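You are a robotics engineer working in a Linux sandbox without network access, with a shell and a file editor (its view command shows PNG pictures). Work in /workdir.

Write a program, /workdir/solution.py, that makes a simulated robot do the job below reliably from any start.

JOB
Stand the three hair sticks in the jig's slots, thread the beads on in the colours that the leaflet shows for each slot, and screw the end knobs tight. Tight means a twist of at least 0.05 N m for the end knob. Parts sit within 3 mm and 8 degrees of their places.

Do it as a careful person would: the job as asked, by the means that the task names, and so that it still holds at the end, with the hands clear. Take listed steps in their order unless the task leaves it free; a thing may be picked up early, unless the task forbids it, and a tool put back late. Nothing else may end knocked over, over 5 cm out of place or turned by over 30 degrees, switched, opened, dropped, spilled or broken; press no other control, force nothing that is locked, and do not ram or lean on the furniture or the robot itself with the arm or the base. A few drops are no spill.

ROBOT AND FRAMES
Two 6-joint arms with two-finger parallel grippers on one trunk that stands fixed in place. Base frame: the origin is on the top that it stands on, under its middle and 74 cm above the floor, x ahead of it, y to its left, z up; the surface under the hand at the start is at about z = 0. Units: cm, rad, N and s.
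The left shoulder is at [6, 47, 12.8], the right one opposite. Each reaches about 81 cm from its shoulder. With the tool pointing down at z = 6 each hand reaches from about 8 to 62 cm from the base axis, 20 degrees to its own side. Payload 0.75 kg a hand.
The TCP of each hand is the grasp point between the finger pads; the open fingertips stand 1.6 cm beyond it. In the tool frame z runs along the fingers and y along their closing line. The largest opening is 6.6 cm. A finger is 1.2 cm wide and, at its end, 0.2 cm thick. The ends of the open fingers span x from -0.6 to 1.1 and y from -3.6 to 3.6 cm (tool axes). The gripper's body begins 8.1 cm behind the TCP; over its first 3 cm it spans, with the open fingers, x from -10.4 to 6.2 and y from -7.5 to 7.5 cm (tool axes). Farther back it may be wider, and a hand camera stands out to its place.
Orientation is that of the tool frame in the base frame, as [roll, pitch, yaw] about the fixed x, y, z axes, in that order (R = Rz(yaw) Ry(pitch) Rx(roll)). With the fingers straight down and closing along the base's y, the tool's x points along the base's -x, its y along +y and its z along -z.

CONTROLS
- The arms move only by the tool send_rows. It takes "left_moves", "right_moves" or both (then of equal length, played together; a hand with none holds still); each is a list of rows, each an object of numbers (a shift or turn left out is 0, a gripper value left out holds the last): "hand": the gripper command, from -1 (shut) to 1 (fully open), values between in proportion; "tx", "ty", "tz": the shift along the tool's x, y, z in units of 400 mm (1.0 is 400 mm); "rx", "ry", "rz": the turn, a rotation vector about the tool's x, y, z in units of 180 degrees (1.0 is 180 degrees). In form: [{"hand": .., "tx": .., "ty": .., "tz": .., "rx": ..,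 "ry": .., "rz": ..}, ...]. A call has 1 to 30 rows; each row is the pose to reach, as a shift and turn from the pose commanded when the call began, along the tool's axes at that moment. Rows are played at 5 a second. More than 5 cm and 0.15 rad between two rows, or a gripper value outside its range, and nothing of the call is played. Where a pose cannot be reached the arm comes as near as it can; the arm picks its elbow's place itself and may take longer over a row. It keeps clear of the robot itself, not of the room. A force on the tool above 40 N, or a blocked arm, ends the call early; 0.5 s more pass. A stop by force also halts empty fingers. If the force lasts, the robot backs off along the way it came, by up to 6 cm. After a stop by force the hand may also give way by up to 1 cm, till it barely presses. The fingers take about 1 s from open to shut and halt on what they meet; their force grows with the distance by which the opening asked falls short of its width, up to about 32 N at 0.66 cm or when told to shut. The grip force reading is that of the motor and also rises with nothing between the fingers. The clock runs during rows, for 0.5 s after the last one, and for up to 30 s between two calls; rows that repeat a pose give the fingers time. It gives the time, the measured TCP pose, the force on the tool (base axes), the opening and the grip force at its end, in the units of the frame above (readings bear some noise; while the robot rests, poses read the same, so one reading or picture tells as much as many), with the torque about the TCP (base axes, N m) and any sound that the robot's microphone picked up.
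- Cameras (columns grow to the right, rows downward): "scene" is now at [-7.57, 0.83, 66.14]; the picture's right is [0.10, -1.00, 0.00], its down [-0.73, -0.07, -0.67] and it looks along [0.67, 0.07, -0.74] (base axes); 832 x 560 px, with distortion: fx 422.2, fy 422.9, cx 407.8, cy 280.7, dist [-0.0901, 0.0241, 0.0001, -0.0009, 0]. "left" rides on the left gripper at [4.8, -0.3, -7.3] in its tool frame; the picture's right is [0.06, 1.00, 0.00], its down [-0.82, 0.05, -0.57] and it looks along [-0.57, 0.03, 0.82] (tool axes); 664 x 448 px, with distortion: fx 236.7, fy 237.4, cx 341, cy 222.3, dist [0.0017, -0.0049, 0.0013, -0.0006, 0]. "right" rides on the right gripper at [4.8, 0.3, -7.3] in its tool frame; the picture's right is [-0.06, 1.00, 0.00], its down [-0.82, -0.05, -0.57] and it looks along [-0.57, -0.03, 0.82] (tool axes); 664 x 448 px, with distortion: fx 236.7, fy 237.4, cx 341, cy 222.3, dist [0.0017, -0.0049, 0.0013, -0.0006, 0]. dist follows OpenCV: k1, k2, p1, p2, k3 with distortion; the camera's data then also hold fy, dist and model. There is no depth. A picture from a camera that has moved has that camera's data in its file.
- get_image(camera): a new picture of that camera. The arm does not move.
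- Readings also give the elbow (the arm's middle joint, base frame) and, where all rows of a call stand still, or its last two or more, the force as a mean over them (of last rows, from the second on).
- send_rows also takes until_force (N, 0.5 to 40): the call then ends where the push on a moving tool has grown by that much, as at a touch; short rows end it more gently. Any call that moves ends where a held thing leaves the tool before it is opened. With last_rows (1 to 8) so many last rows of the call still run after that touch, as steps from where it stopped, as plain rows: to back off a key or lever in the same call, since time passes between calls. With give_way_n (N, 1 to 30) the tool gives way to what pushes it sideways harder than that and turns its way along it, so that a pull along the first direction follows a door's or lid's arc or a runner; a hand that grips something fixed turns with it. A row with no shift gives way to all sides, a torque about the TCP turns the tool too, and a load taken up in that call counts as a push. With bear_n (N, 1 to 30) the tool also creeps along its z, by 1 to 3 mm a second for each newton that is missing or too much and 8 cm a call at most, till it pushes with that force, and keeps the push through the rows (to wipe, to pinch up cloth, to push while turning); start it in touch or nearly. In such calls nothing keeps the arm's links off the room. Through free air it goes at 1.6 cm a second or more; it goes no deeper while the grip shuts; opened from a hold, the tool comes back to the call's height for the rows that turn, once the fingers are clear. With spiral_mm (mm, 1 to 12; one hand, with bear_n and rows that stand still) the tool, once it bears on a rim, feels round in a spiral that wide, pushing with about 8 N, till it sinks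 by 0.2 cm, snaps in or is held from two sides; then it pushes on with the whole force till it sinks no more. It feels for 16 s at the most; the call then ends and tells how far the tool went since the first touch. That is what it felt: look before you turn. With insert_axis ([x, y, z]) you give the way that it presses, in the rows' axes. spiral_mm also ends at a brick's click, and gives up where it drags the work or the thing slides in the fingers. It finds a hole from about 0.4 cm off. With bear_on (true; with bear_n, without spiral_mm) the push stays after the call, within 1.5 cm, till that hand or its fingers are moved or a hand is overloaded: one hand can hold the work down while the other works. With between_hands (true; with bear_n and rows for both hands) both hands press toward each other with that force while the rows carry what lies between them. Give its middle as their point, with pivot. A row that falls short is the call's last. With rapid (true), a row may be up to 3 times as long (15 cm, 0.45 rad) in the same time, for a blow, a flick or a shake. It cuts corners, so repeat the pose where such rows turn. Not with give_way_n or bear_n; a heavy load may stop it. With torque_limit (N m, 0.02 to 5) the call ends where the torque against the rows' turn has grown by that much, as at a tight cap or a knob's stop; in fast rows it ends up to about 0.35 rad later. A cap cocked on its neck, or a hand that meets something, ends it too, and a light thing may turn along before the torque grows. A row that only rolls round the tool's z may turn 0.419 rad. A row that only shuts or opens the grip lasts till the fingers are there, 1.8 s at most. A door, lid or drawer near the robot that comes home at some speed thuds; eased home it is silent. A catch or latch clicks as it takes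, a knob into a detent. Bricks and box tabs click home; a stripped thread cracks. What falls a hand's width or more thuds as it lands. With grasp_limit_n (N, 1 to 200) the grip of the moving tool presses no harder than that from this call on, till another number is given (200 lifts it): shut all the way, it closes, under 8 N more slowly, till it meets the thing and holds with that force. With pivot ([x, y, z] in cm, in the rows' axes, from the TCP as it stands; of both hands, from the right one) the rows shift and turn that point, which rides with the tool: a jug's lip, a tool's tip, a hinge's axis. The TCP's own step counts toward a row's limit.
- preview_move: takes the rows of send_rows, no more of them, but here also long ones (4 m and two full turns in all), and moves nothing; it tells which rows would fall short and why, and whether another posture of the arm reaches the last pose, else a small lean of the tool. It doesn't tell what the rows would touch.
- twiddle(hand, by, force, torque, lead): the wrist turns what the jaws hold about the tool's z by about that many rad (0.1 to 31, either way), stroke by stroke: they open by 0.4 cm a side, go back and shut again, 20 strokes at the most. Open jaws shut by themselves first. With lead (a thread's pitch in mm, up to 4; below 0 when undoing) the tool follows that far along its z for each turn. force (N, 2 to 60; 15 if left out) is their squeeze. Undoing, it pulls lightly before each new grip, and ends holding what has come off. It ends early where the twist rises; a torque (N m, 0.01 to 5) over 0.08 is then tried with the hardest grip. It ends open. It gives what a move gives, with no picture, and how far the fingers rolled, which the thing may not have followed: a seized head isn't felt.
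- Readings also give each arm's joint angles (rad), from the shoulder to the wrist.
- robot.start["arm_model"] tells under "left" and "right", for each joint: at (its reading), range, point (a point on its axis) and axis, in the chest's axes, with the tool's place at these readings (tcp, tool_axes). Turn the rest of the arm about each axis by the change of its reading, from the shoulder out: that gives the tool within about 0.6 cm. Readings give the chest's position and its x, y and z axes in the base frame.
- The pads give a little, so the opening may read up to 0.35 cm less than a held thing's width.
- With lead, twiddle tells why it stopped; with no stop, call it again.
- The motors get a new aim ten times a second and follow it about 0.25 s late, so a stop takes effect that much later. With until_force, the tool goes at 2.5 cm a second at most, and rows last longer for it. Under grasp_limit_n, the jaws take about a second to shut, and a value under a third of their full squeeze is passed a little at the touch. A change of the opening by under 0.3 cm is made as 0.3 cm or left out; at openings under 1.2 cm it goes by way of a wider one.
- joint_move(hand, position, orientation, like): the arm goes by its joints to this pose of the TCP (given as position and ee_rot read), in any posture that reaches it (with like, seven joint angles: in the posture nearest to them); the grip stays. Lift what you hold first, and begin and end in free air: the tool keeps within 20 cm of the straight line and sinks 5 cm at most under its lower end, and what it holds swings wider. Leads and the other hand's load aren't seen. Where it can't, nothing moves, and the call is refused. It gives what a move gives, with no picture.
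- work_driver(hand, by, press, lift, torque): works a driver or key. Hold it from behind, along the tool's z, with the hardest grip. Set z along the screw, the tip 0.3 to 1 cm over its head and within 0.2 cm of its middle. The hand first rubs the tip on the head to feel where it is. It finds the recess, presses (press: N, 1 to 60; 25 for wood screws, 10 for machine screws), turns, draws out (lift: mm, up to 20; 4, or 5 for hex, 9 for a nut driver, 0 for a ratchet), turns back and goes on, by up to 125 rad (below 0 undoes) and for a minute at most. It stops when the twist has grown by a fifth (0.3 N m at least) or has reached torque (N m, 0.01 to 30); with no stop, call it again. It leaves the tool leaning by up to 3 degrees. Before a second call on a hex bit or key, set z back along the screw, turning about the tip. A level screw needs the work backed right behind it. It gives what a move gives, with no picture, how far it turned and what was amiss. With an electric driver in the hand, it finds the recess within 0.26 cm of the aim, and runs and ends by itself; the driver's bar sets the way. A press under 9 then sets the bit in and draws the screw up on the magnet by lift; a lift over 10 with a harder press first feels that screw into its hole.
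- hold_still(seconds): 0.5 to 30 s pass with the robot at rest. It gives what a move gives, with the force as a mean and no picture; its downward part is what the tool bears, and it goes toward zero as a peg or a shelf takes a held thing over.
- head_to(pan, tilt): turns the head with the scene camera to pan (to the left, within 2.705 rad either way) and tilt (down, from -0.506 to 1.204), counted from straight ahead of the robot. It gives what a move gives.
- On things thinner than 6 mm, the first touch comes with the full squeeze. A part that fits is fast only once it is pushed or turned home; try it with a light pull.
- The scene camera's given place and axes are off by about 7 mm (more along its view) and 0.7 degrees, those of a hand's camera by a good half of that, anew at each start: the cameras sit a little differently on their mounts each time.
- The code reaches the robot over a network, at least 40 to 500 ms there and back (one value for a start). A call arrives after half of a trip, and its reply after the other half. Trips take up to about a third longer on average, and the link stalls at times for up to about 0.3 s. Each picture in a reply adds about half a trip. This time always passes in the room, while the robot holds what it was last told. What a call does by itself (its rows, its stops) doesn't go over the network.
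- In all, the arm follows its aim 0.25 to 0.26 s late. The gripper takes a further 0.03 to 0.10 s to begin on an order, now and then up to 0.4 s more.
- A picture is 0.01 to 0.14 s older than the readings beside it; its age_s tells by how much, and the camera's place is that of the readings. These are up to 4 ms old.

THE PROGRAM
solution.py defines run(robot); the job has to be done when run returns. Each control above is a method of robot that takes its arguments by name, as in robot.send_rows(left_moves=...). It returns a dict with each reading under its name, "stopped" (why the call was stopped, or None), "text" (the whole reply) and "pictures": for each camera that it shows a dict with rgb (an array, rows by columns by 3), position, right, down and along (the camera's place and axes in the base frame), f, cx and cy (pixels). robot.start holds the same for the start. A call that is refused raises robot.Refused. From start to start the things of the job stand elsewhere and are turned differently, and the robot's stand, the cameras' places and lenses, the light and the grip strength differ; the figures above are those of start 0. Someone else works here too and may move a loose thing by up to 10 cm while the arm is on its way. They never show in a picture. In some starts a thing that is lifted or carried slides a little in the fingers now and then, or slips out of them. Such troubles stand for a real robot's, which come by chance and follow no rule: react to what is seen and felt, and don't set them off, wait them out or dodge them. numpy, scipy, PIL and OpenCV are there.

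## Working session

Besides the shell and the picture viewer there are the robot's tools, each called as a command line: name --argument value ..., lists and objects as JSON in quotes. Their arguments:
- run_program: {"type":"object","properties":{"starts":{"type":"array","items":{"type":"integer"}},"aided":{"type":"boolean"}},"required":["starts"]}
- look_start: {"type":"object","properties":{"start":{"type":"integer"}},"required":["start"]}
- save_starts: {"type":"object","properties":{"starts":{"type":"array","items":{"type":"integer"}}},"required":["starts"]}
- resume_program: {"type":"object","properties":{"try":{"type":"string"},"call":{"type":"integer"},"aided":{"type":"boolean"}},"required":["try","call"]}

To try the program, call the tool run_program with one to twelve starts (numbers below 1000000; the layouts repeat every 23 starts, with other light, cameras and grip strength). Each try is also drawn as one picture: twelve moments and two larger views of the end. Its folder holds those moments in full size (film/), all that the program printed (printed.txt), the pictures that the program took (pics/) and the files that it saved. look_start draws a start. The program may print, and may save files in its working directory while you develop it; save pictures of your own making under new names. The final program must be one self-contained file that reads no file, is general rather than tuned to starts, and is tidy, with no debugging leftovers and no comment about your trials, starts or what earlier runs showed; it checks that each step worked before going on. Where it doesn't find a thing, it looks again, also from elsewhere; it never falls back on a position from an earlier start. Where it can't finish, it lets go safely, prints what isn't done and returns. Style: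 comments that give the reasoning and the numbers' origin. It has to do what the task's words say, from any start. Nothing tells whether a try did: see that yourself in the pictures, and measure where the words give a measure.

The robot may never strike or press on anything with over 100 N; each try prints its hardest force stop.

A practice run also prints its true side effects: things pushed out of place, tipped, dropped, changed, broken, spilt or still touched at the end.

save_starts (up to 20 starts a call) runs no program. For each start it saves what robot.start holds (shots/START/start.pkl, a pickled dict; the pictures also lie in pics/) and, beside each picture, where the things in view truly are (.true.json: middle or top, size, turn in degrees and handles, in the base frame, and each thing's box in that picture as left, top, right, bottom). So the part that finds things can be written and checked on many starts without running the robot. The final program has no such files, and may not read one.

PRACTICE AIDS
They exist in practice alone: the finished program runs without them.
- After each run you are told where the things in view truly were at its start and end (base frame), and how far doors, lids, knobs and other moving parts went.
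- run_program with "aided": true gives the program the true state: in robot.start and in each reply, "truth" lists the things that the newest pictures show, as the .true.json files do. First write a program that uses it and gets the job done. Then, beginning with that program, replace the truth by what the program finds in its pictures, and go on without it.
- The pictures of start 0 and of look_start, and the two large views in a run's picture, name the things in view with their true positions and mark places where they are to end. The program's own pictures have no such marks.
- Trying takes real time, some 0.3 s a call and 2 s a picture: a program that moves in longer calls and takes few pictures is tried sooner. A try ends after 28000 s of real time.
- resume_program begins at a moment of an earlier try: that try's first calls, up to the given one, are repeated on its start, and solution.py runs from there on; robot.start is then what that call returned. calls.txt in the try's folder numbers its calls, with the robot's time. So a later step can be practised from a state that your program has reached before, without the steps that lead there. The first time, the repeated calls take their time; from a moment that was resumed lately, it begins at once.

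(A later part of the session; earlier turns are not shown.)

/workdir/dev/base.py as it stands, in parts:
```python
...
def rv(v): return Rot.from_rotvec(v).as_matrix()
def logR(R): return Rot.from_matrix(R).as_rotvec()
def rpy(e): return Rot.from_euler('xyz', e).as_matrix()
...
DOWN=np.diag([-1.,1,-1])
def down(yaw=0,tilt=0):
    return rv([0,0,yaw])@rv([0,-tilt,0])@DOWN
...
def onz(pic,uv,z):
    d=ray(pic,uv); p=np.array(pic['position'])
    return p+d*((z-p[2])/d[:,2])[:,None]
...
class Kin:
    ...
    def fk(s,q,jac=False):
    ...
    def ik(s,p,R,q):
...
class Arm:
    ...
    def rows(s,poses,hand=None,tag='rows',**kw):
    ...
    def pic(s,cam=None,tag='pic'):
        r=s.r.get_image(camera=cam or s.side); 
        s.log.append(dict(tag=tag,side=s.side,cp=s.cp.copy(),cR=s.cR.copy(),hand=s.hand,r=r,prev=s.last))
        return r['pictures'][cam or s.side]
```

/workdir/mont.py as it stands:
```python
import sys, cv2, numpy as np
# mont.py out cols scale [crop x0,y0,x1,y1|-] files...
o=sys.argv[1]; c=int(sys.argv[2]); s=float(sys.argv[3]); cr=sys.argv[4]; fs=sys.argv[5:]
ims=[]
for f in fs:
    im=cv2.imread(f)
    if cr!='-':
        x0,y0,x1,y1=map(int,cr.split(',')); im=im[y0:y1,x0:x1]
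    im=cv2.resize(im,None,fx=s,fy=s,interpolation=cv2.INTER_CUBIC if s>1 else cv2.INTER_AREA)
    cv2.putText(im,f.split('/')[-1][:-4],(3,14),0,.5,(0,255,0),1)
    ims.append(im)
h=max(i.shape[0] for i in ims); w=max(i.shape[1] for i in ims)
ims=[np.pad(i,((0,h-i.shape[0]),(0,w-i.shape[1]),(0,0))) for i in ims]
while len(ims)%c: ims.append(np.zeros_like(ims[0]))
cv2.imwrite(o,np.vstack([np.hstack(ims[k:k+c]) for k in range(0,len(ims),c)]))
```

```bash
cd /workdir; cat > dev/vis.py <<'E'
from base import *
from scipy import ndimage as ndi
def TT(R,p):
    T=np.eye(4); T[:3,:3]=R; T[:3,3]=p; return T
def inv(T): return TT(T[:3,:3].T,-T[:3,:3].T@T[:3,3])
def app(T,P): return np.asarray(P,float)@T[:3,:3].T+T[:3,3]
def nudge(x): return TT(rv(x[3:6]),x[:3])
class View:
    def __init__(s,pic):
        s.rgb=np.asarray(pic['rgb']); s.im=s.rgb.astype(np.float32)
        s.f=np.array([pic['f'],pic['fy']]); s.c=np.array([pic['cx'],pic['cy']]); s.d=np.array(pic['dist'],float)
        s.T=TT(Rot.from_matrix(np.array([pic['right'],pic['down'],pic['along']]).T).as_matrix(),pic['position'])
    def px(s,C):
        C=np.asarray(C,float); z=np.maximum(C[...,2],.3); x=C[...,0]/z; y=C[...,1]/z; r=np.minimum(x*x+y*y,4); k1,k2,p1,p2,k3=s.d
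        g=1+r*(k1+r*(k2+r*k3))
        return np.stack([x*g+2*p1*x*y+p2*(r+2*x*x),y*g+p1*(r+2*y*y)+2*p2*x*y],-1)*s.f+s.c
    def rays(s,uv):
        K=np.array([[s.f[0],0,s.c[0]],[0,s.f[1],s.c[1]],[0,0,1.]])
        n=cv2.undistortPoints(np.array(uv,float).reshape(-1,1,2),K,s.d).reshape(-1,2)
        return np.c_[n,np.ones(len(n))]
    def at(s,uv,im=None):
        im=s.im if im is None else im
        sh=uv.shape[:-1]; m=uv.reshape(sh[0],-1,2).astype(np.float32)
        o=cv2.remap(im,m[...,0],m[...,1],cv2.INTER_CUBIC,borderMode=cv2.BORDER_REPLICATE)
        return o.reshape(*sh,-1)
    def edges(s,uv,n,reach):
        o=np.arange(-reach-2,reach+2.01,.5); t=np.c_[-n[:,1],n[:,0]]
        P=sum(s.at(uv[:,None]+o[None,:,None]*n[:,None]+k*t[:,None]) for k in (-1,0,1))/3
        g=np.linalg.norm(P[:,2:]-P[:,:-2],axis=2); o=o[1:-1]
        w=g*np.exp(-.5*(o/reach)**2); w[:,:2]=0; w[:,-2:]=0
        i=np.clip(w.argmax(1),2,len(o)-3); r=np.arange(len(uv))
        G=np.stack([g[r,i+k] for k in range(-2,3)],1); G=np.maximum(G-.35*G.max(1,keepdims=True),0)
        off=o[i]+(G*np.arange(-2,3)*.5).sum(1)/(G.sum(1)+1e-6)
        h,wd=s.im.shape[:2]
        ok=(uv[:,0]>3)&(uv[:,0]<wd-4)&(uv[:,1]>3)&(uv[:,1]<h-4)
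        return off,g[r,i]*ok,P[r,np.maximum(i-3,0)],P[r,np.minimum(i+5,P.shape[1]-1)]
def seg(a,b,n):
    a=np.array(a,float);b=np.array(b,float); t=(np.arange(n)+.5)/n
    return a+(b-a)*t[:,None],np.tile((b-a)/np.linalg.norm(b-a),(n,1))
def rect(x0,x1,y0,y1,z,d=.35):
    c=[(x0,y0,z),(x1,y0,z),(x1,y1,z),(x0,y1,z)]
    return [seg(c[i],c[(i+1)%4],max(2,int((x1-x0 if i%2==0 else y1-y0)/d))) for i in range(4)]
def circ(c,r,n):
    a=np.arange(n)*2*np.pi/n
    return np.array(c)+r*np.c_[np.cos(a),np.sin(a),0*a],np.c_[-np.sin(a),np.cos(a),0*a]
def hits_box(P,eye,lo,hi):
    d=eye-P; d=np.where(np.abs(d)<1e-9,1e-9,d)
    a=(np.array(lo)-P)/d; b=(np.array(hi)-P)/d
    return np.maximum(np.minimum(a,b).max(1),0)<np.maximum(a,b).min(1)
def draw(v,uv,path,s=3,box=None,col=(0,255,0),extra=None):
    x0,y0,x1,y1=box or (0,0,v.im.shape[1],v.im.shape[0])
    im=cv2.resize(v.rgb[y0:y1,x0:x1,::-1].copy(),None,fx=s,fy=s,interpolation=cv2.INTER_CUBIC)
    for U,c in [(uv,col)]+(extra or []):
        for u in np.reshape(U,(-1,2)):
            if np.all(np.abs(u)<5000): cv2.circle(im,(int((u[0]-x0+.5)*s),int((u[1]-y0+.5)*s)),1,c,-1)
    if path: cv2.imwrite(path,im)
    return im
E
cat > dev/a3.py <<'E'
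import sys; sys.path.insert(0,'dev')
from vis import *
from scipy.optimize import least_squares
log=pickle.load(open('runs/004_start0/log.pkl','rb'))
E=[e for e in log if e['tag']=='jig']
V=[View(e['r']['pictures']['left']) for e in E]
names='pxn pxf py pz bx by bz dx dy sy dr'.split()
g0=np.array([-4.1,4.1,9.3,1.2,1.55,8.1,5.6,-2.86,.9,5.8,.3])
def model(g):
    pxn,pxf,py,pz,bx,by,bz,dx,dy,sy,dr=g
    S=[]
    for (P,t),(Q,_) in zip(rect(pxn,pxf,-py,py,pz),rect(-4.1,4.1,-9.3,9.3,1.2)): pass
    c=[(pxn,-py,pz),(pxf,-py,pz),(pxf,py,pz),(pxn,py,pz)]
    S+=[seg(c[i],c[(i+1)%4],[16,36][i%2]) for i in range(4)]
    c=[(-bx,-by,bz),(bx,-by,bz),(bx,by,bz),(-bx,by,bz)]
    S+=[seg(c[i],c[(i+1)%4],[8,36][i%2]) for i in range(4)]
    c=[(-bx,-by,pz),(bx,-by,pz),(bx,by,pz),(-bx,by,pz)]
    S+=[seg(c[i],c[(i+1)%4],[8,36][i%2]) for i in range(4)]
    S+=[circ((dx,y,pz),dr,10) for y in (-sy-dy,-sy,-sy+dy,-dy/2,dy/2,sy)]
    return np.vstack([s[0] for s in S]),np.vstack([s[1] for s in S]),np.concatenate([[i]*len(s[0]) for i,s in enumerate(S)])
def measure(v,T,g,reach):
    P,t,idx=model(g); Ti=inv(T); uv=v.px(app(Ti,P)); d=v.px(app(Ti,P+.01*t))-uv; d/=np.linalg.norm(d,axis=1)[:,None]; n=np.c_[d[:,1],-d[:,0]]
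    off,s,a,b=v.edges(uv,n,reach); eye=T[:3,3]
    vis=~hits_box(P,eye,(-g[4]+.03,-g[5]+.03,0),(g[4]-.03,g[5]-.03,g[6]-.03))
    # only silhouettes for top edges
    for k,(ax,sg,lim) in enumerate([(1,-1,g[2]),(0,1,g[1]),(1,1,g[2]),(0,-1,-g[0])]):
        if sg*eye[ax]>lim: vis&=idx!=k
    for k,(ax,sg,lim) in enumerate([(1,-1,g[5]),(0,1,g[4]),(1,1,g[5]),(0,-1,g[4])]):
        if sg*eye[ax]>lim-.5: vis&=idx!=k+4
    ok=vis&(s>12)&(a.max(1)>62)&(b.max(1)>62)
    return ok,uv+off[:,None]*n,n
J=TT(np.eye(3),[33,17,0])
Ts=[]
for v in V:
    T=inv(J)@v.T@TT(rv([.01,0,-.0]),[0,0,0]); T=inv(J)@v.T
    T[:3,:3]=rv(np.radians([-.4,.7,-1.4]))@T[:3,:3]; T[:3,3]+=[0.05,.35,.1]
    for reach in (8,8,6,4,3,2,2):
        ok,m,n=measure(v,T,g0,reach); P=model(g0)[0]
        if ok.sum()<30: break
        f=lambda x:np.r_[((v.px(app(inv(T@nudge(x)),P[ok]))-m[ok])*n[ok]).sum(1),x[:3],x[3:]*30]
        x=least_squares(f,np.zeros(6),loss='cauchy',f_scale=reach/6).x; T=T@nudge(x)
    Ts.append(T); print(ok.sum(),np.median(np.abs(f(np.zeros(6)))).round(2))
use=[i for i in range(len(V))]
g=g0.copy()
for it in range(3):
    M=[measure(V[i],Ts[i],g,2) for i in use]
    def f(x):
        P=model(g+x[:11])[0]; o=[[1000*(g[9]+x[9]-5.8),1000*(g[6]+x[6]-5.6)]]
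        for k,i in enumerate(use):
            ok,m,n=M[k]; y=x[11+6*k:17+6*k]
            o.append(((V[i].px(app(inv(Ts[i]@nudge(y)),P[ok]))-m[ok])*n[ok]).sum(1)); o.append(y*.1)
        return np.concatenate(o)
    s=least_squares(f,np.zeros(11+6*len(use)),loss='cauchy',f_scale=.3,max_nfev=15); g=g+s.x[:11]
    for k,i in enumerate(use): Ts[i]=Ts[i]@nudge(s.x[11+6*k:17+6*k])
    print(dict(zip(names,g.round(3).tolist())),np.median(np.abs(s.fun)))
for v,T in zip(V,Ts):
    W=J@T; print(v.T[:3,3],W[:3,3]-v.T[:3,3],np.degrees(logR(W[:3,:3]@v.T[:3,:3].T)))
pickle.dump([(e['prev'],J@T,v.T) for e,T,v in zip(E,Ts,V)],open('v/cal0.pkl','wb'))
ims=[]
for i in (1,5,12,15):
    ok,m,n=measure(V[i],Ts[i],g,2); ims.append(draw(V[i],V[i].px(app(inv(Ts[i]),model(g)[0][ok])),None,s=2,box=(130,0,550,260)))
cv2.imwrite('v/a.png',np.vstack([np.hstack(ims[:2]),np.hstack(ims[2:])]))
E
python3 dev/a3.py
```

```text
201 0.21
210 0.26
191 0.14
170 0.18
214 0.21
178 0.15
210 0.16
192 0.2
183 0.16
183 0.17
155 0.17
223 0.21
189 0.2
204 0.24
115 0.09
102 0.18
117 0.24
64 0.08
110 0.28
191 0.11
{'pxn': -4.157, 'pxf': 4.14, 'py': 9.438, 'pz': 1.331, 'bx': 1.587, 'by': 8.182, 'bz': 5.6, 'dx': -2.893, 'dy': 0.901, 'sy': 5.8, 'dr': 0.285} 0.12225152260173436
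{'pxn': -4.156, 'pxf': 4.145, 'py': 9.439, 'pz': 1.334, 'bx': 1.587, 'by': 8.182, 'bz': 5.6, 'dx': -2.892, 'dy': 0.901, 'sy': 5.8, 'dr': 0.286} 0.11125467011508439
{'pxn': -4.157, 'pxf': 4.145, 'py': 9.439, 'pz': 1.336, 'bx': 1.587, 'by': 8.182, 'bz': 5.6, 'dx': -2.893, 'dy': 0.901, 'sy': 5.8, 'dr': 0.286} 0.10881498383711957
[28.29 16.72 35.41] [0.414 0.468 0.191] [-0.314  1.376 -1.85 ]
[28.69 16.25 26.69] [0.308 0.322 0.223] [-0.157  1.384 -1.679]
[28.63 22.53 24.59] [-0.028  0.386  0.133] [-0.488  0.594 -1.559]
[28.22 10.89 24.82] [0.316 0.389 0.212] [-0.187  1.356 -1.503]
[29.77 19.94 24.58] [0.123 0.257 0.15 ] [-0.431  0.971 -1.495]
[32.67 21.56 24.69] [0.163 0.09  0.093] [-0.288  1.382 -1.479]
[29.81 13.56 24.55] [-0.151  0.37   0.142] [ 0.08   0.583 -1.61 ]
[33.22 12.08 24.54] [-0.25   0.201  0.08 ] [ 0.48   0.722 -1.545]
[34.17 13.09 24.48] [-0.269  0.033  0.004] [ 0.751  0.979 -1.573]
[26.38 17.72 24.59] [-0.021  0.3    0.15 ] [-0.211  0.632 -1.445]
[22.59 18.59 22.99] [0.05  0.376 0.089] [ 0.361  0.407 -1.365]
[34.39 15.96 26.21] [0.058 0.398 0.237] [-0.964  0.827 -1.607]
[29.61 17.1  18.47] [0.056 0.309 0.167] [-0.359  0.696 -1.447]
[29.58 17.07 23.97] [0.048 0.338 0.155] [-0.337  0.73  -1.579]
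[23.84 28.05 18.82] [0.09  0.092 0.136] [-0.189  0.81  -1.182]
[16.38 10.88 18.85] [ 0.027  0.075 -0.147] [ 0.677 -0.03  -1.117]
[30.42 -0.37 21.14] [ 0.738 -1.13  -0.745] [ 4.47   1.801 -0.273]
[32.   -4.86 20.39] [-0.322  0.571 -0.064] [ 0.416 -0.101 -1.801]
[37.42 30.93 20.35] [-0.042 -0.212 -0.696] [-1.525  1.894 -0.691]
[27.98 43.18 22.53] [ 0.218 -0.033  0.131] [-0.8    1.327 -1.364]
```

View /workdir/v/a.png

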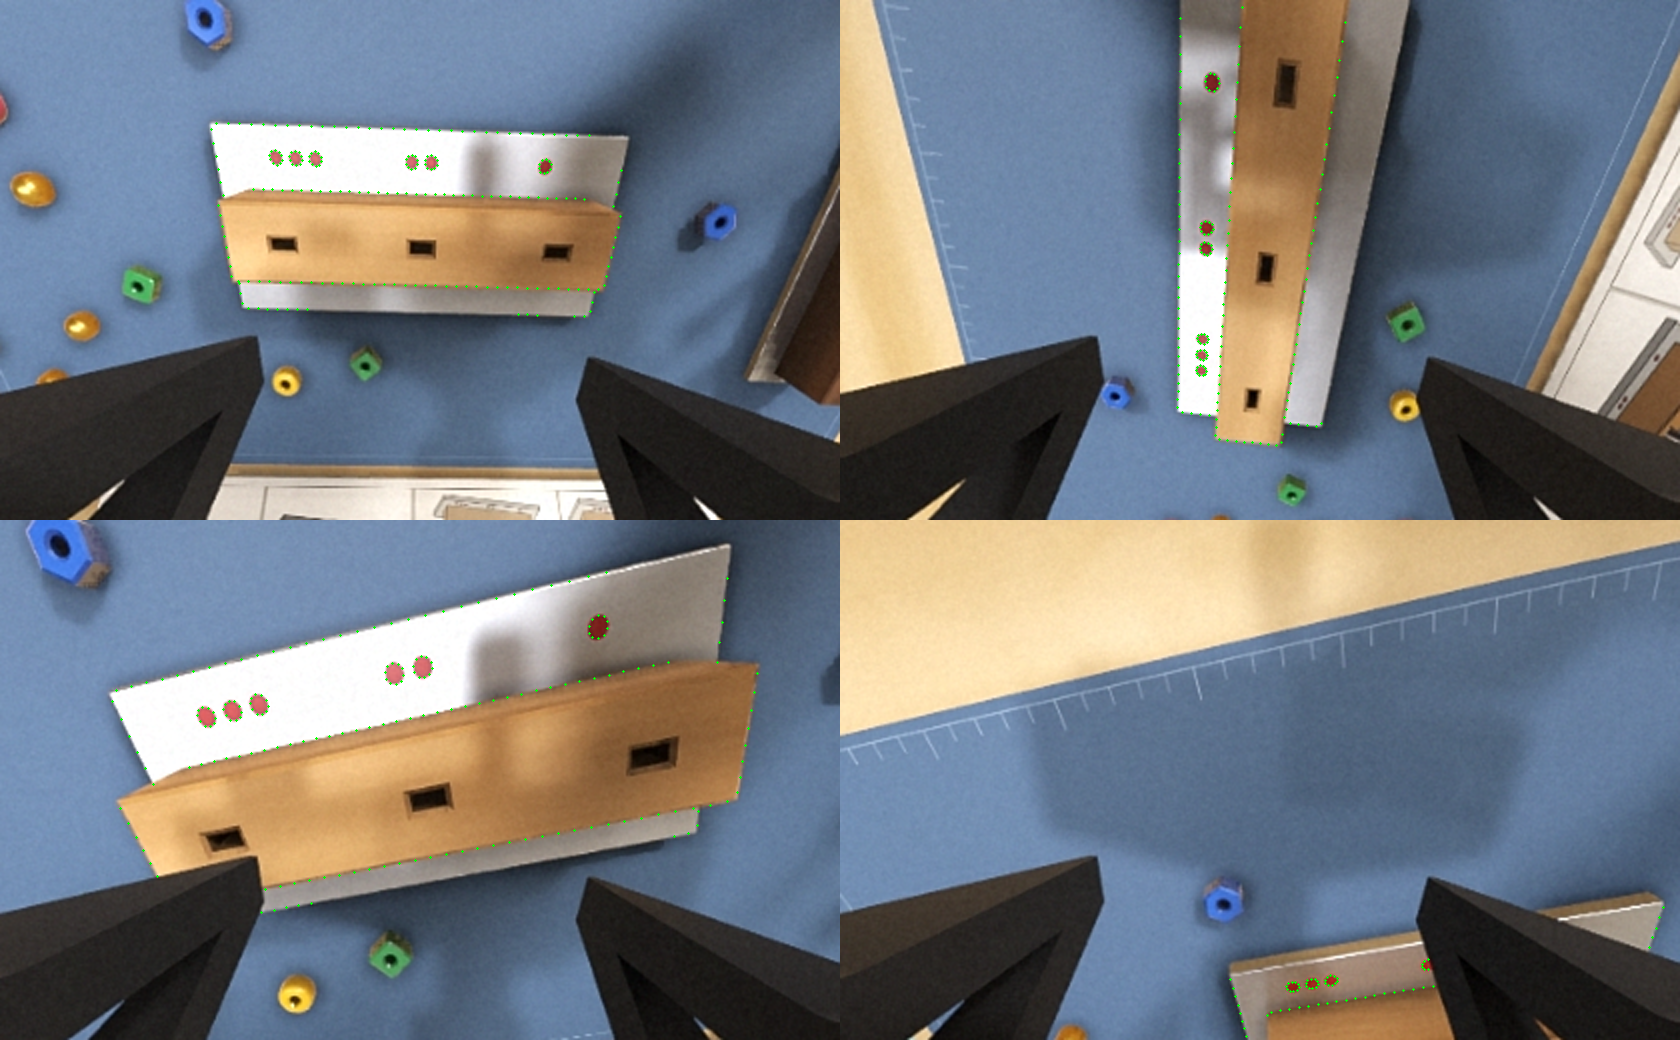

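```bash
cd /workdir; cat > dev/arm.py <<'E'
class Arm2:
    def __init__(s,robot,side,log):
        s.r=robot; s.side=side; s.log=log; s.k=Kin(robot.start['arm_model'][side])
        s.read(robot.start); s.cq=s.q.copy(); s.hand=1.
        s.x=np.array([[0,0,0,0,0,0],[3.5,11,9.5,12,3.5,2]]).T*1e-3
        s.P=np.array([np.diag([g*g,b*b]) for g,b in zip([3,10,10,4,5,3],[1.5,4,3,4,2,1.5])])*1e-6
    def read(s,r):
        s.last=r; q=np.array(r[s.side+'_joint angles'])[[0,1,3,4,5,6]]
        s.p,s.R=np.array(r[s.side+'_position']),rpy(r[s.side+'_ee_rot'])
        s.q=s.k.ik(s.p,s.R,q)[0]
    def send(s,Q,hand=None,tag='go',**kw):
        cp,cR=s.k.fk(s.cq); rows=[]
        for q in Q:
            p,R=s.k.fk(q); t=cR.T@(p-cp)/40; w=logR(cR.T@R)/np.pi
            row=dict(tx=t[0],ty=t[1],tz=t[2],rx=w[0],ry=w[1],rz=w[2])
            if hand is not None: row['hand']=hand
            rows.append({k:float(v) for k,v in row.items()})
        r=s.r.send_rows(**{s.side+'_moves':rows},**kw); q0=s.q; s.read(r); s.cq=np.array(Q[-1])
        if r['stopped']: print('STOP',r['stopped']); s.cq=s.q.copy()
        s.log.append(dict(tag=tag,side=s.side,cq=s.cq.copy(),q=s.q.copy(),r=r,x=s.x.copy()))
        return r
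    def go(s,p,R=None,step=3.,hold=1,hand=None,tag='go',learn=True,**kw):
        p=np.array(p,float); R=s.R if R is None else R
        w=logR(s.R.T@R); n=int(max(1,np.ceil(np.linalg.norm(p-s.p)/step),np.ceil(np.linalg.norm(w)/.11)))
        q=s.q; Q=[]; q0=s.q.copy(); sg=np.zeros(6); run=np.zeros(6)
        for k in range(1,n+1):
            q1,e=s.k.ik(s.p+(p-s.p)*k/n,s.R@rv(w*k/n),q)
            assert e<.01 and np.all(q1>s.k.rng[:,0]+.04) and np.all(q1<s.k.rng[:,1]-.04),(p,q1,e)
            d=q1-q; run=np.where(d*run>0,run+d,d); sg=np.clip(run/.001,-1,1); q=q1
            Q.append(q+s.x[:,0]+sg*s.x[:,1])
        Q+=[Q[-1]]*hold
        for i in range(0,len(Q),30): r=s.send(Q[i:i+30],hand,tag,**kw)
        s.log[-1].update(want=q,run=run,wp=p)
        far=np.linalg.norm((s.q-q0)[:5])
        for j in range(6):
            s.P[j,0,0]+=([.005,.04,.04,.005,.02,.003][j]*far)**2+(3e-4)**2
            if learn and not r['stopped'] and abs(run[j])>.002 and (abs(s.q[j]-q0[j])>.002):
                H=np.array([1,np.sign(run[j])]); K=s.P[j]@H/(H@s.P[j]@H+.002**2)
                s.x[j]+=K*(s.cq[j]-s.q[j]-H@s.x[j]); s.P[j]-=np.outer(K,H@s.P[j])
        return r
    def grip(s,hand,**kw): return s.send([s.cq]*2,hand,'grip',**kw)
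    def pic(s,cam=None,tag='pic'):
        r=s.r.get_image(camera=cam or s.side)
        s.log.append(dict(tag=tag,side=s.side,q=s.q.copy(),cq=s.cq.copy(),r=r,prev=s.last))
        return r['pictures'][cam or s.side]
E
cat > dev/e3.py <<'E'
def run(robot):
    log=[]
    L=Arm2(robot,'left',log); R=Arm2(robot,'right',log)
    try:
        L.go([29.3,39.9,24],down(0),hand=0.)
        L.go([29.3,39.9,21],down(0)); L.pic()
        L.go([29.3,39.9,14],down(0)); L.pic()
        L.go([29.2,39.9,11.2],down(0)); L.pic(); print(L.p)
        r=L.grip(-1.,grasp_limit_n=15); print(r['left_gripper_width'],r['left_grasp_force'],r['time_s']); L.pic()
        L.go([29.2,39.9,20],down(0),step=2); L.pic()
        L.go([24,15,25],down(0)); L.pic()
        R.go([25,-20,22],down(1.2,.6))
        R.go([21,3,20],down(1.3,.96)); R.pic(); L.pic('scene')
        R.go([22,8,19],down(1.3,.96)); R.pic()
        for y in [-.5,-1,-1.5,-2]:
            L.go([24,15,25],down(y)); R.pic()
        R.go([22,8,14],down(1.3,.9)); R.pic()
        for y in [-1.5,-1,-.5,0]:
            L.go([24,15,25],down(y)); R.pic()
        R.go([21,2,27],down(1.3,.96)); R.pic()
        L.go([24,15,25],down(-1.85)); R.pic()
        R.go([25,-20,22],down(1.2,.6))
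        L.go([33,17,22],down(0)); L.pic()
        rng=np.random.default_rng(0)
        for i in range(10):
            t=np.array([33,17,20])+rng.uniform(-.4,.4,3)
            for k in range(3):
                L.go(t,down(0)); print(i,k,L.p-t,np.degrees(logR(L.R@DOWN.T)))
            for k in range(3):
                t[2]-=.5; L.go(t,down(0),step=.25); print('   down',L.p-t)
        print(L.x*1000)
    finally:
        pickle.dump(log,open('log.pkl','wb'))
E
cat dev/base.py dev/arm.py dev/e3.py > solution.py
```

```text
(no output)
```

run_program --starts '[0]' --aided true

```text
start 0: the program ran to its end; ended at 128 s after 104 calls; force stops 0; side effects: hs stick0 is still touched; picture: runs/005_start0/film.png
truly, at the start (base frame, cm): hair stick middle [29.3, 40.2, 8.6], turned -66.0 degrees; green bead middle [36.2, 2.2, 0.6], turned 155.0 degrees; white bead middle [45.8, 31.3, 0.6], turned -161.0 degrees; pink bead middle [44.6, -0.5, 0.6], turned -46.0 degrees; white bead middle [45.9, 35.8, 0.6], turned 124.0 degrees; hair stick middle [33.8, 40.5, 8.6], turned -131.0 degrees; blue bead middle [25.3, 8.1, 0.6], turned -64.0 degrees; yellow bead middle [39.9, -8.3, 0.6], turned -71.0 degrees; blue bead middle [32.2, 32.1, 0.6], turned 19.0 degrees; white bead middle [48.4, -10.3, 0.6], turned -110.0 degrees; hair stick middle [38.8, 40.6, 8.6], turned -21.0 degrees; pink bead middle [44.8, 40.0, 0.6], turned 142.0 degrees; green bead middle [40.5, 14.0, 0.6], turned -53.0 degrees; yellow bead middle [41.8, 9.2, 0.6], turned 57.0 degrees; pink bead middle [28.4, -2.7, 0.6], turned -164.0 degrees; end knob middle [31.8, -1.7, 0.7], turned -160.0 degrees
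truly, at the end (base frame, cm): hair stick middle [33.5, 17.3, 16.0], turned -59.0 degrees; green bead middle [36.2, 2.2, 0.6], turned 155.0 degrees; white bead middle [45.8, 31.3, 0.6], turned -161.0 degrees; pink bead middle [44.6, -0.5, 0.6], turned -46.0 degrees; white bead middle [45.9, 35.8, 0.6], turned 124.0 degrees; hair stick middle [33.8, 40.6, 8.6], turned -131.0 degrees; blue bead middle [25.3, 8.1, 0.6], turned -64.0 degrees; yellow bead middle [39.9, -8.3, 0.6], turned -71.0 degrees; blue bead middle [32.2, 32.1, 0.6], turned 19.0 degrees; white bead middle [48.4, -10.3, 0.6], turned -110.0 degrees; hair stick middle [38.6, 40.2, 8.6], turned -21.0 degrees; pink bead middle [44.8, 40.0, 0.6], turned 142.0 degrees; green bead middle [40.5, 14.0, 0.6], turned -53.0 degrees; yellow bead middle [41.8, 9.2, 0.6], turned 57.0 degrees; pink bead middle [28.4, -2.7, 0.6], turned -164.0 degrees; end knob middle [31.8, -1.7, 0.7], turned -160.0 degrees
1   0.064  0.227] [-0.034  0.115  0.034]
0 1 [-0.16   0.014 -0.143] [0.091 0.172 0.034]
0 2 [-0.1    0.074 -0.163] [0.206 0.115 0.023]
   down [-0.11   0.074 -0.113]
   down [-0.09   0.074  0.087]
   down [-0.05   0.014  0.157]
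1 0 [-0.083 -0.161 -0.   ] [ 0.091 -0.    -0.091]
1 1 [-0.003 -0.051  0.12 ] [-0.034 -0.115 -0.091]
1 2 [ 0.057 -0.031  0.13 ] [-0.091 -0.115 -0.091]
   down [ 0.047 -0.011 -0.13 ]
   down [-0.003  0.039  0.03 ]
   down [-0.083 -0.021  0.27 ]
2 0 [-0.095  0.106  0.225] [-0.206 -0.114 -0.091]
2 1 [-0.055  0.076  0.135] [-0.206  0.    -0.091]
2 2 [-0.025  0.026 -0.105] [ 0.091  0.229 -0.091]
   down [0.005 0.006 0.155]
   down [ 0.055  0.006 -0.055]
   down [0.035 0.006 0.045]
3 0 [-0.018  0.037 -0.002] [-0.034  0.115 -0.023]
3 1 [ 0.012 -0.003  0.028] [-0.034  0.115  0.206]
3 2 [-0.048 -0.093  0.018] [0.034 0.    0.023]
   down [-0.108 -0.033 -0.112]
   down [-0.048 -0.053 -0.042]
   down [ 0.092 -0.093  0.048]
4 0 [-0.086 -0.027 -0.104] [ 0.034  0.115 -0.091]
4 1 [ 0.004  0.033 -0.024] [ 0.034  0.115 -0.091]
4 2 [-0.006  0.043  0.016] [ 0.034  0.115 -0.091]
   down [ 0.064 -0.097  0.276]
   down [ 0.014 -0.047  0.086]
   down [0.004 0.013 0.046]
5 0 [ 0.139 -0.071 -0.263] [ 0.023 -0.    -0.034]
5 1 [-0.011 -0.001  0.017] [-0.091  0.229 -0.034]
5 2 [-0.031  0.049  0.047] [ 0.091  0.229 -0.034]
   down [-0.091 -0.001  0.027]
   down [-0.011 -0.121  0.197]
   down [ 0.049 -0.171  0.167]
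6 0 [-0.17  -0.098  0.107] [-0.034  0.115 -0.034]
6 1 [ 0.     0.102 -0.143] [0.091 0.115 0.091]
6 2 [-0.09   0.062 -0.093] [0.206 0.115 0.091]
   down [-0.05   0.002  0.007]
   down [-0.04   0.102 -0.033]
   down [0.01  0.042 0.147]
7 0 [ 0.121 -0.006 -0.088] [ 0.206  0.114 -0.263]
7 1 [-0.019 -0.016  0.172] [-0.378 -0.115  0.023]
7 2 [-0.039  0.014  0.162] [-0.263 -0.115  0.023]
   down [-0.009  0.134  0.182]
   down [-0.039  0.054  0.152]
   down [-0.019  0.064  0.162]
8 0 [ 0.048  0.013 -0.098] [ 0.034 -0.115  0.034]
8 1 [ 0.028  0.063 -0.008] [0.091 0.    0.034]
8 2 [0.108 0.003 0.012] [-0.091 -0.229  0.034]
   down [ 0.048 -0.057  0.172]
   down [-0.042 -0.067  0.132]
   down [-0.022 -0.097  0.162]
9 0 [-0.115 -0.028 -0.19 ] [-0.091  0.    -0.091]
9 1 [-0.055  0.012 -0.1  ] [-0.091 -0.115 -0.091]
9 2 [ 0.145 -0.028  0.07 ] [-0.206 -0.115  0.034]
   down [0.085 0.032 0.14 ]
   down [ 0.035 -0.018  0.02 ]
   down [-0.005 -0.028  0.03 ]
[[ -5.077   2.791]
 [-11.777  11.161]
 [ -1.168   6.885]
 [ 11.01    1.988]
 [ -1.592   0.721]
 [ -4.801   3.677]]
```

```bash
cd /workdir; P=runs/005_start0/pics; ls $P/*.png | tr '\n' ' '; head -3 runs/005_start0/printed.txt; python3 mont.py v/a.png 3 1.5 160,40,520,330 $(ls $P/*_left.png | tail -n +2 | head -6); python3 mont.py v/b.png 4 1.0 130,0,550,448 $(ls $P/*_right.png | tail -n +2) 
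```

```text
runs/005_start0/pics/000_left.png runs/005_start0/pics/000_right.png runs/005_start0/pics/000_scene.png runs/005_start0/pics/003_left.png runs/005_start0/pics/005_left.png runs/005_start0/pics/008_left.png runs/005_start0/pics/010_left.png runs/005_start0/pics/012_left.png runs/005_start0/pics/015_left.png runs/005_start0/pics/019_right.png runs/005_start0/pics/020_scene.png runs/005_start0/pics/022_right.png runs/005_start0/pics/024_right.png runs/005_start0/pics/027_right.png runs/005_start0/pics/029_right.png runs/005_start0/pics/031_right.png runs/005_start0/pics/034_right.png runs/005_start0/pics/036_right.png runs/005_start0/pics/038_right.png runs/005_start0/pics/041_right.png runs/005_start0/pics/043_right.png runs/005_start0/pics/045_right.png runs/005_start0/pics/048_right.png runs/005_start0/pics/052_left.png [29.32 39.86 11.35]
1.2 12.5 8.3
0 0 [-0.01   0.064  0.227] [-0.034  0.115  0.034]
```

View /workdir/v/a.png

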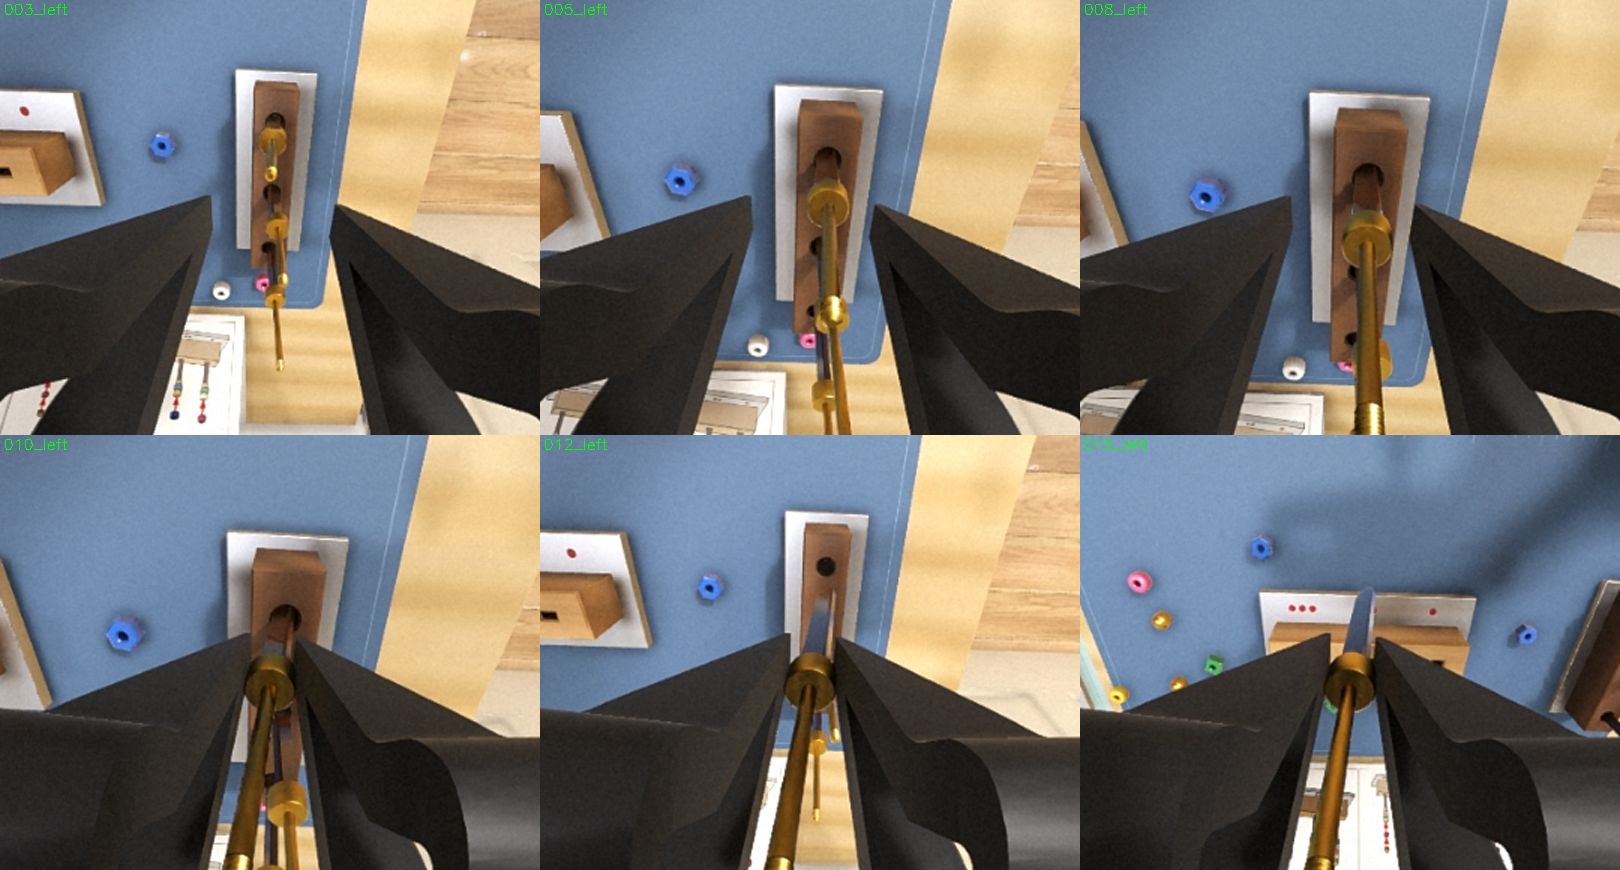

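View /workdir/v/b.png

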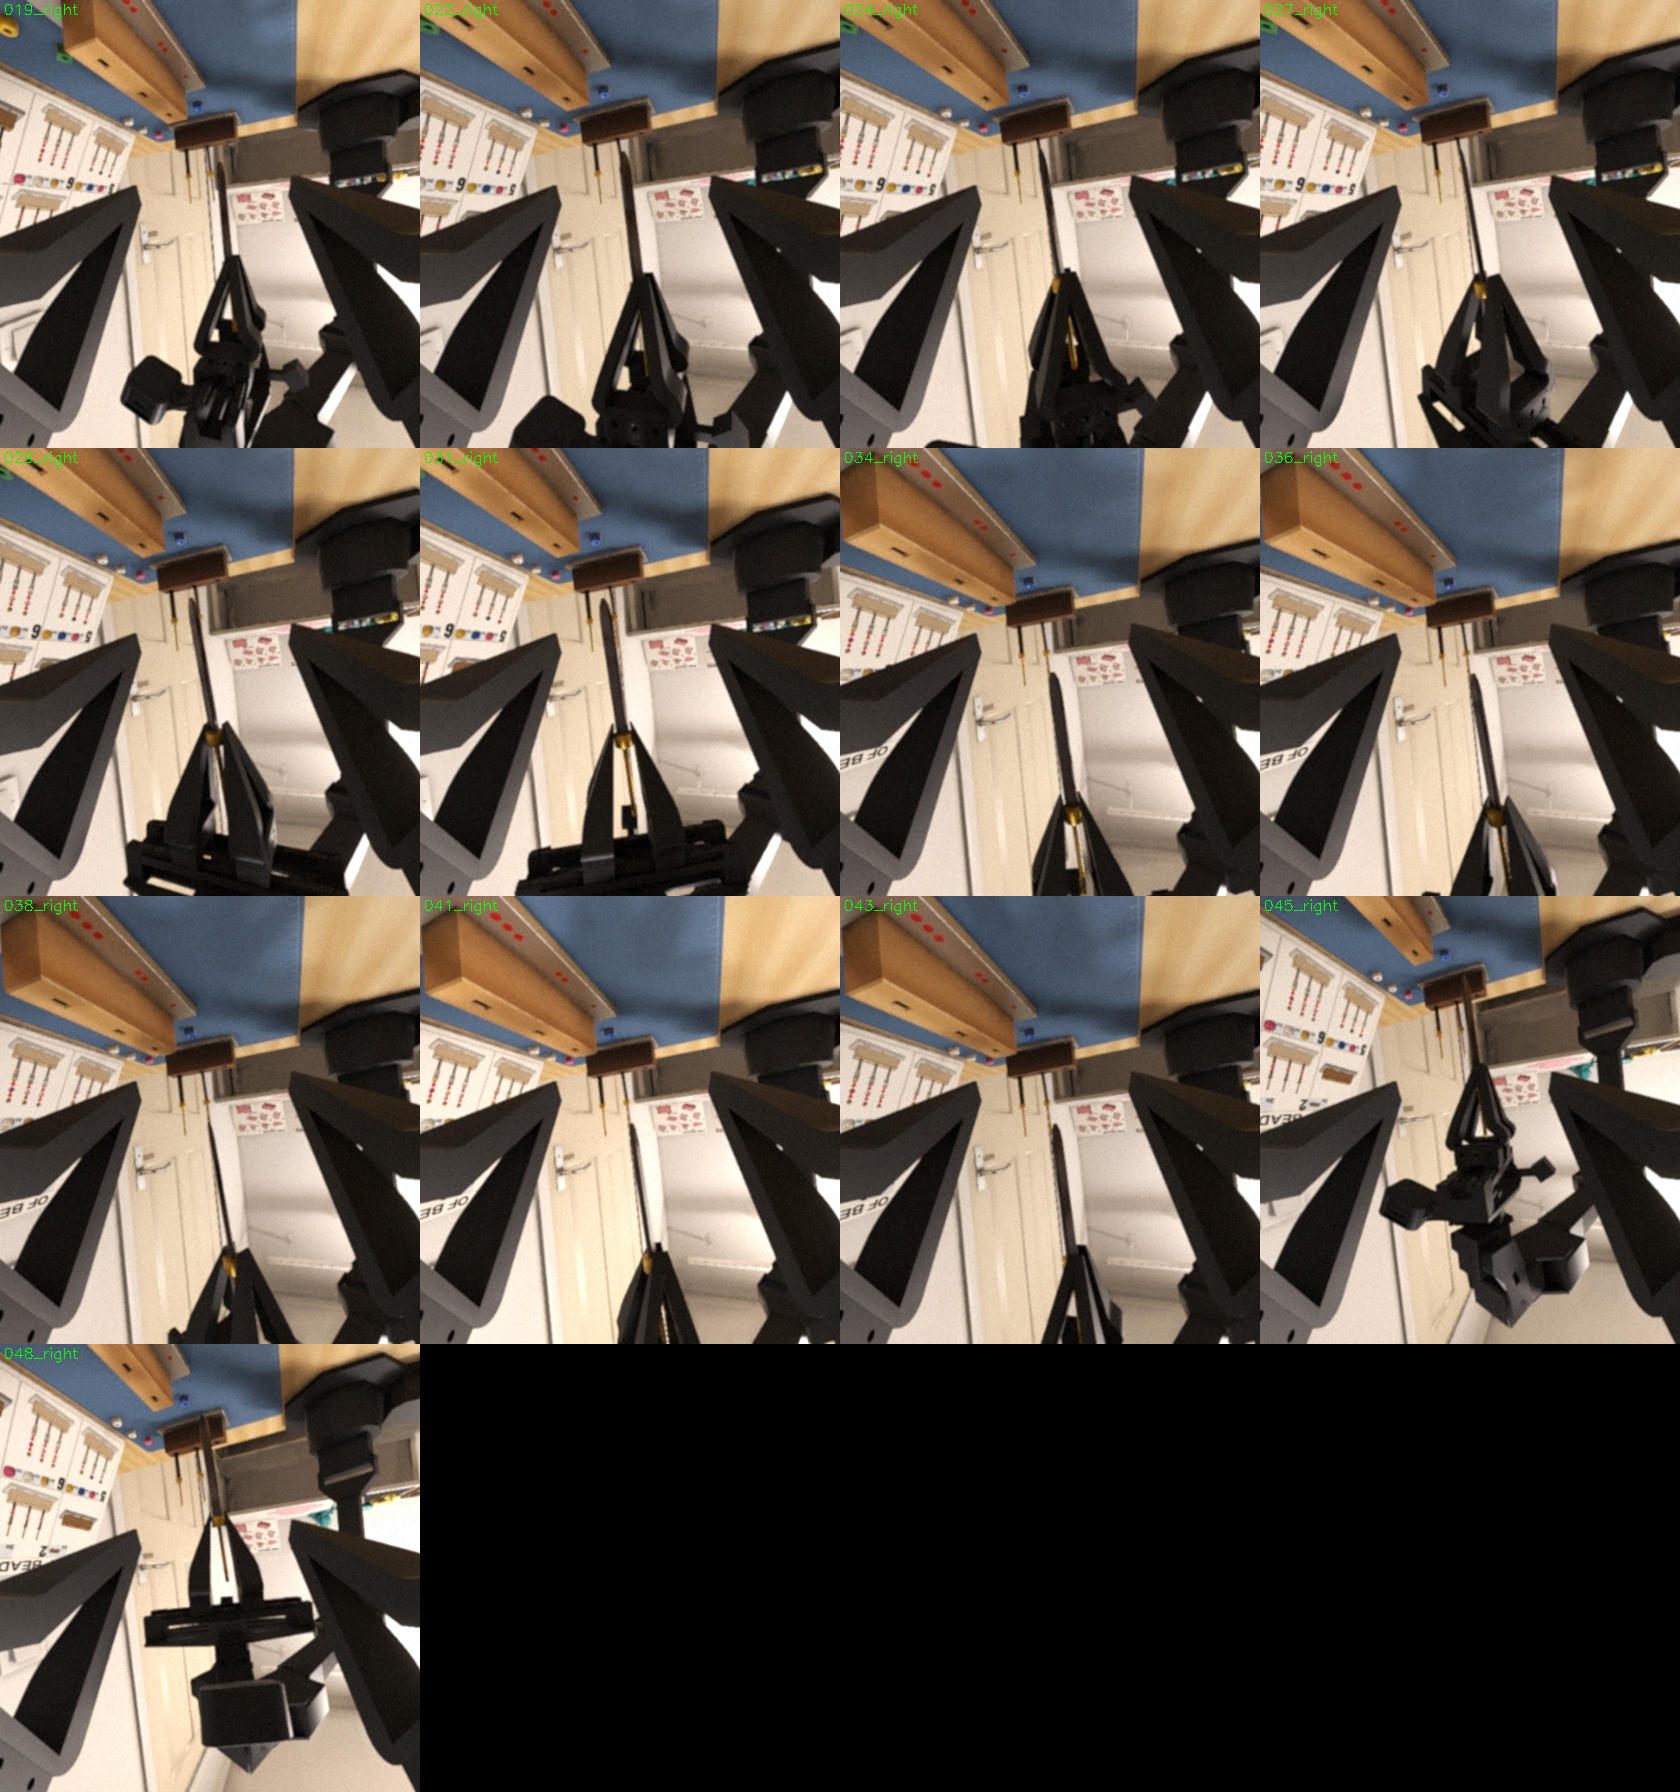

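```bash
cd /workdir; P=runs/005_start0/pics; python3 mont.py v/a.png 6 4.5 318,200,378,400 $P/034_right.png $P/036_right.png $P/038_right.png $P/041_right.png $P/043_right.png; python3 mont.py v/b.png 3 3.5 280,80,400,330 $P/008_left.png $P/015_left.png $P/052_left.png;  python3 mont.py v/c.png 2 3 230,100,480,448 $P/019_right.png $P/048_right.png
```

```text
(no output)
```

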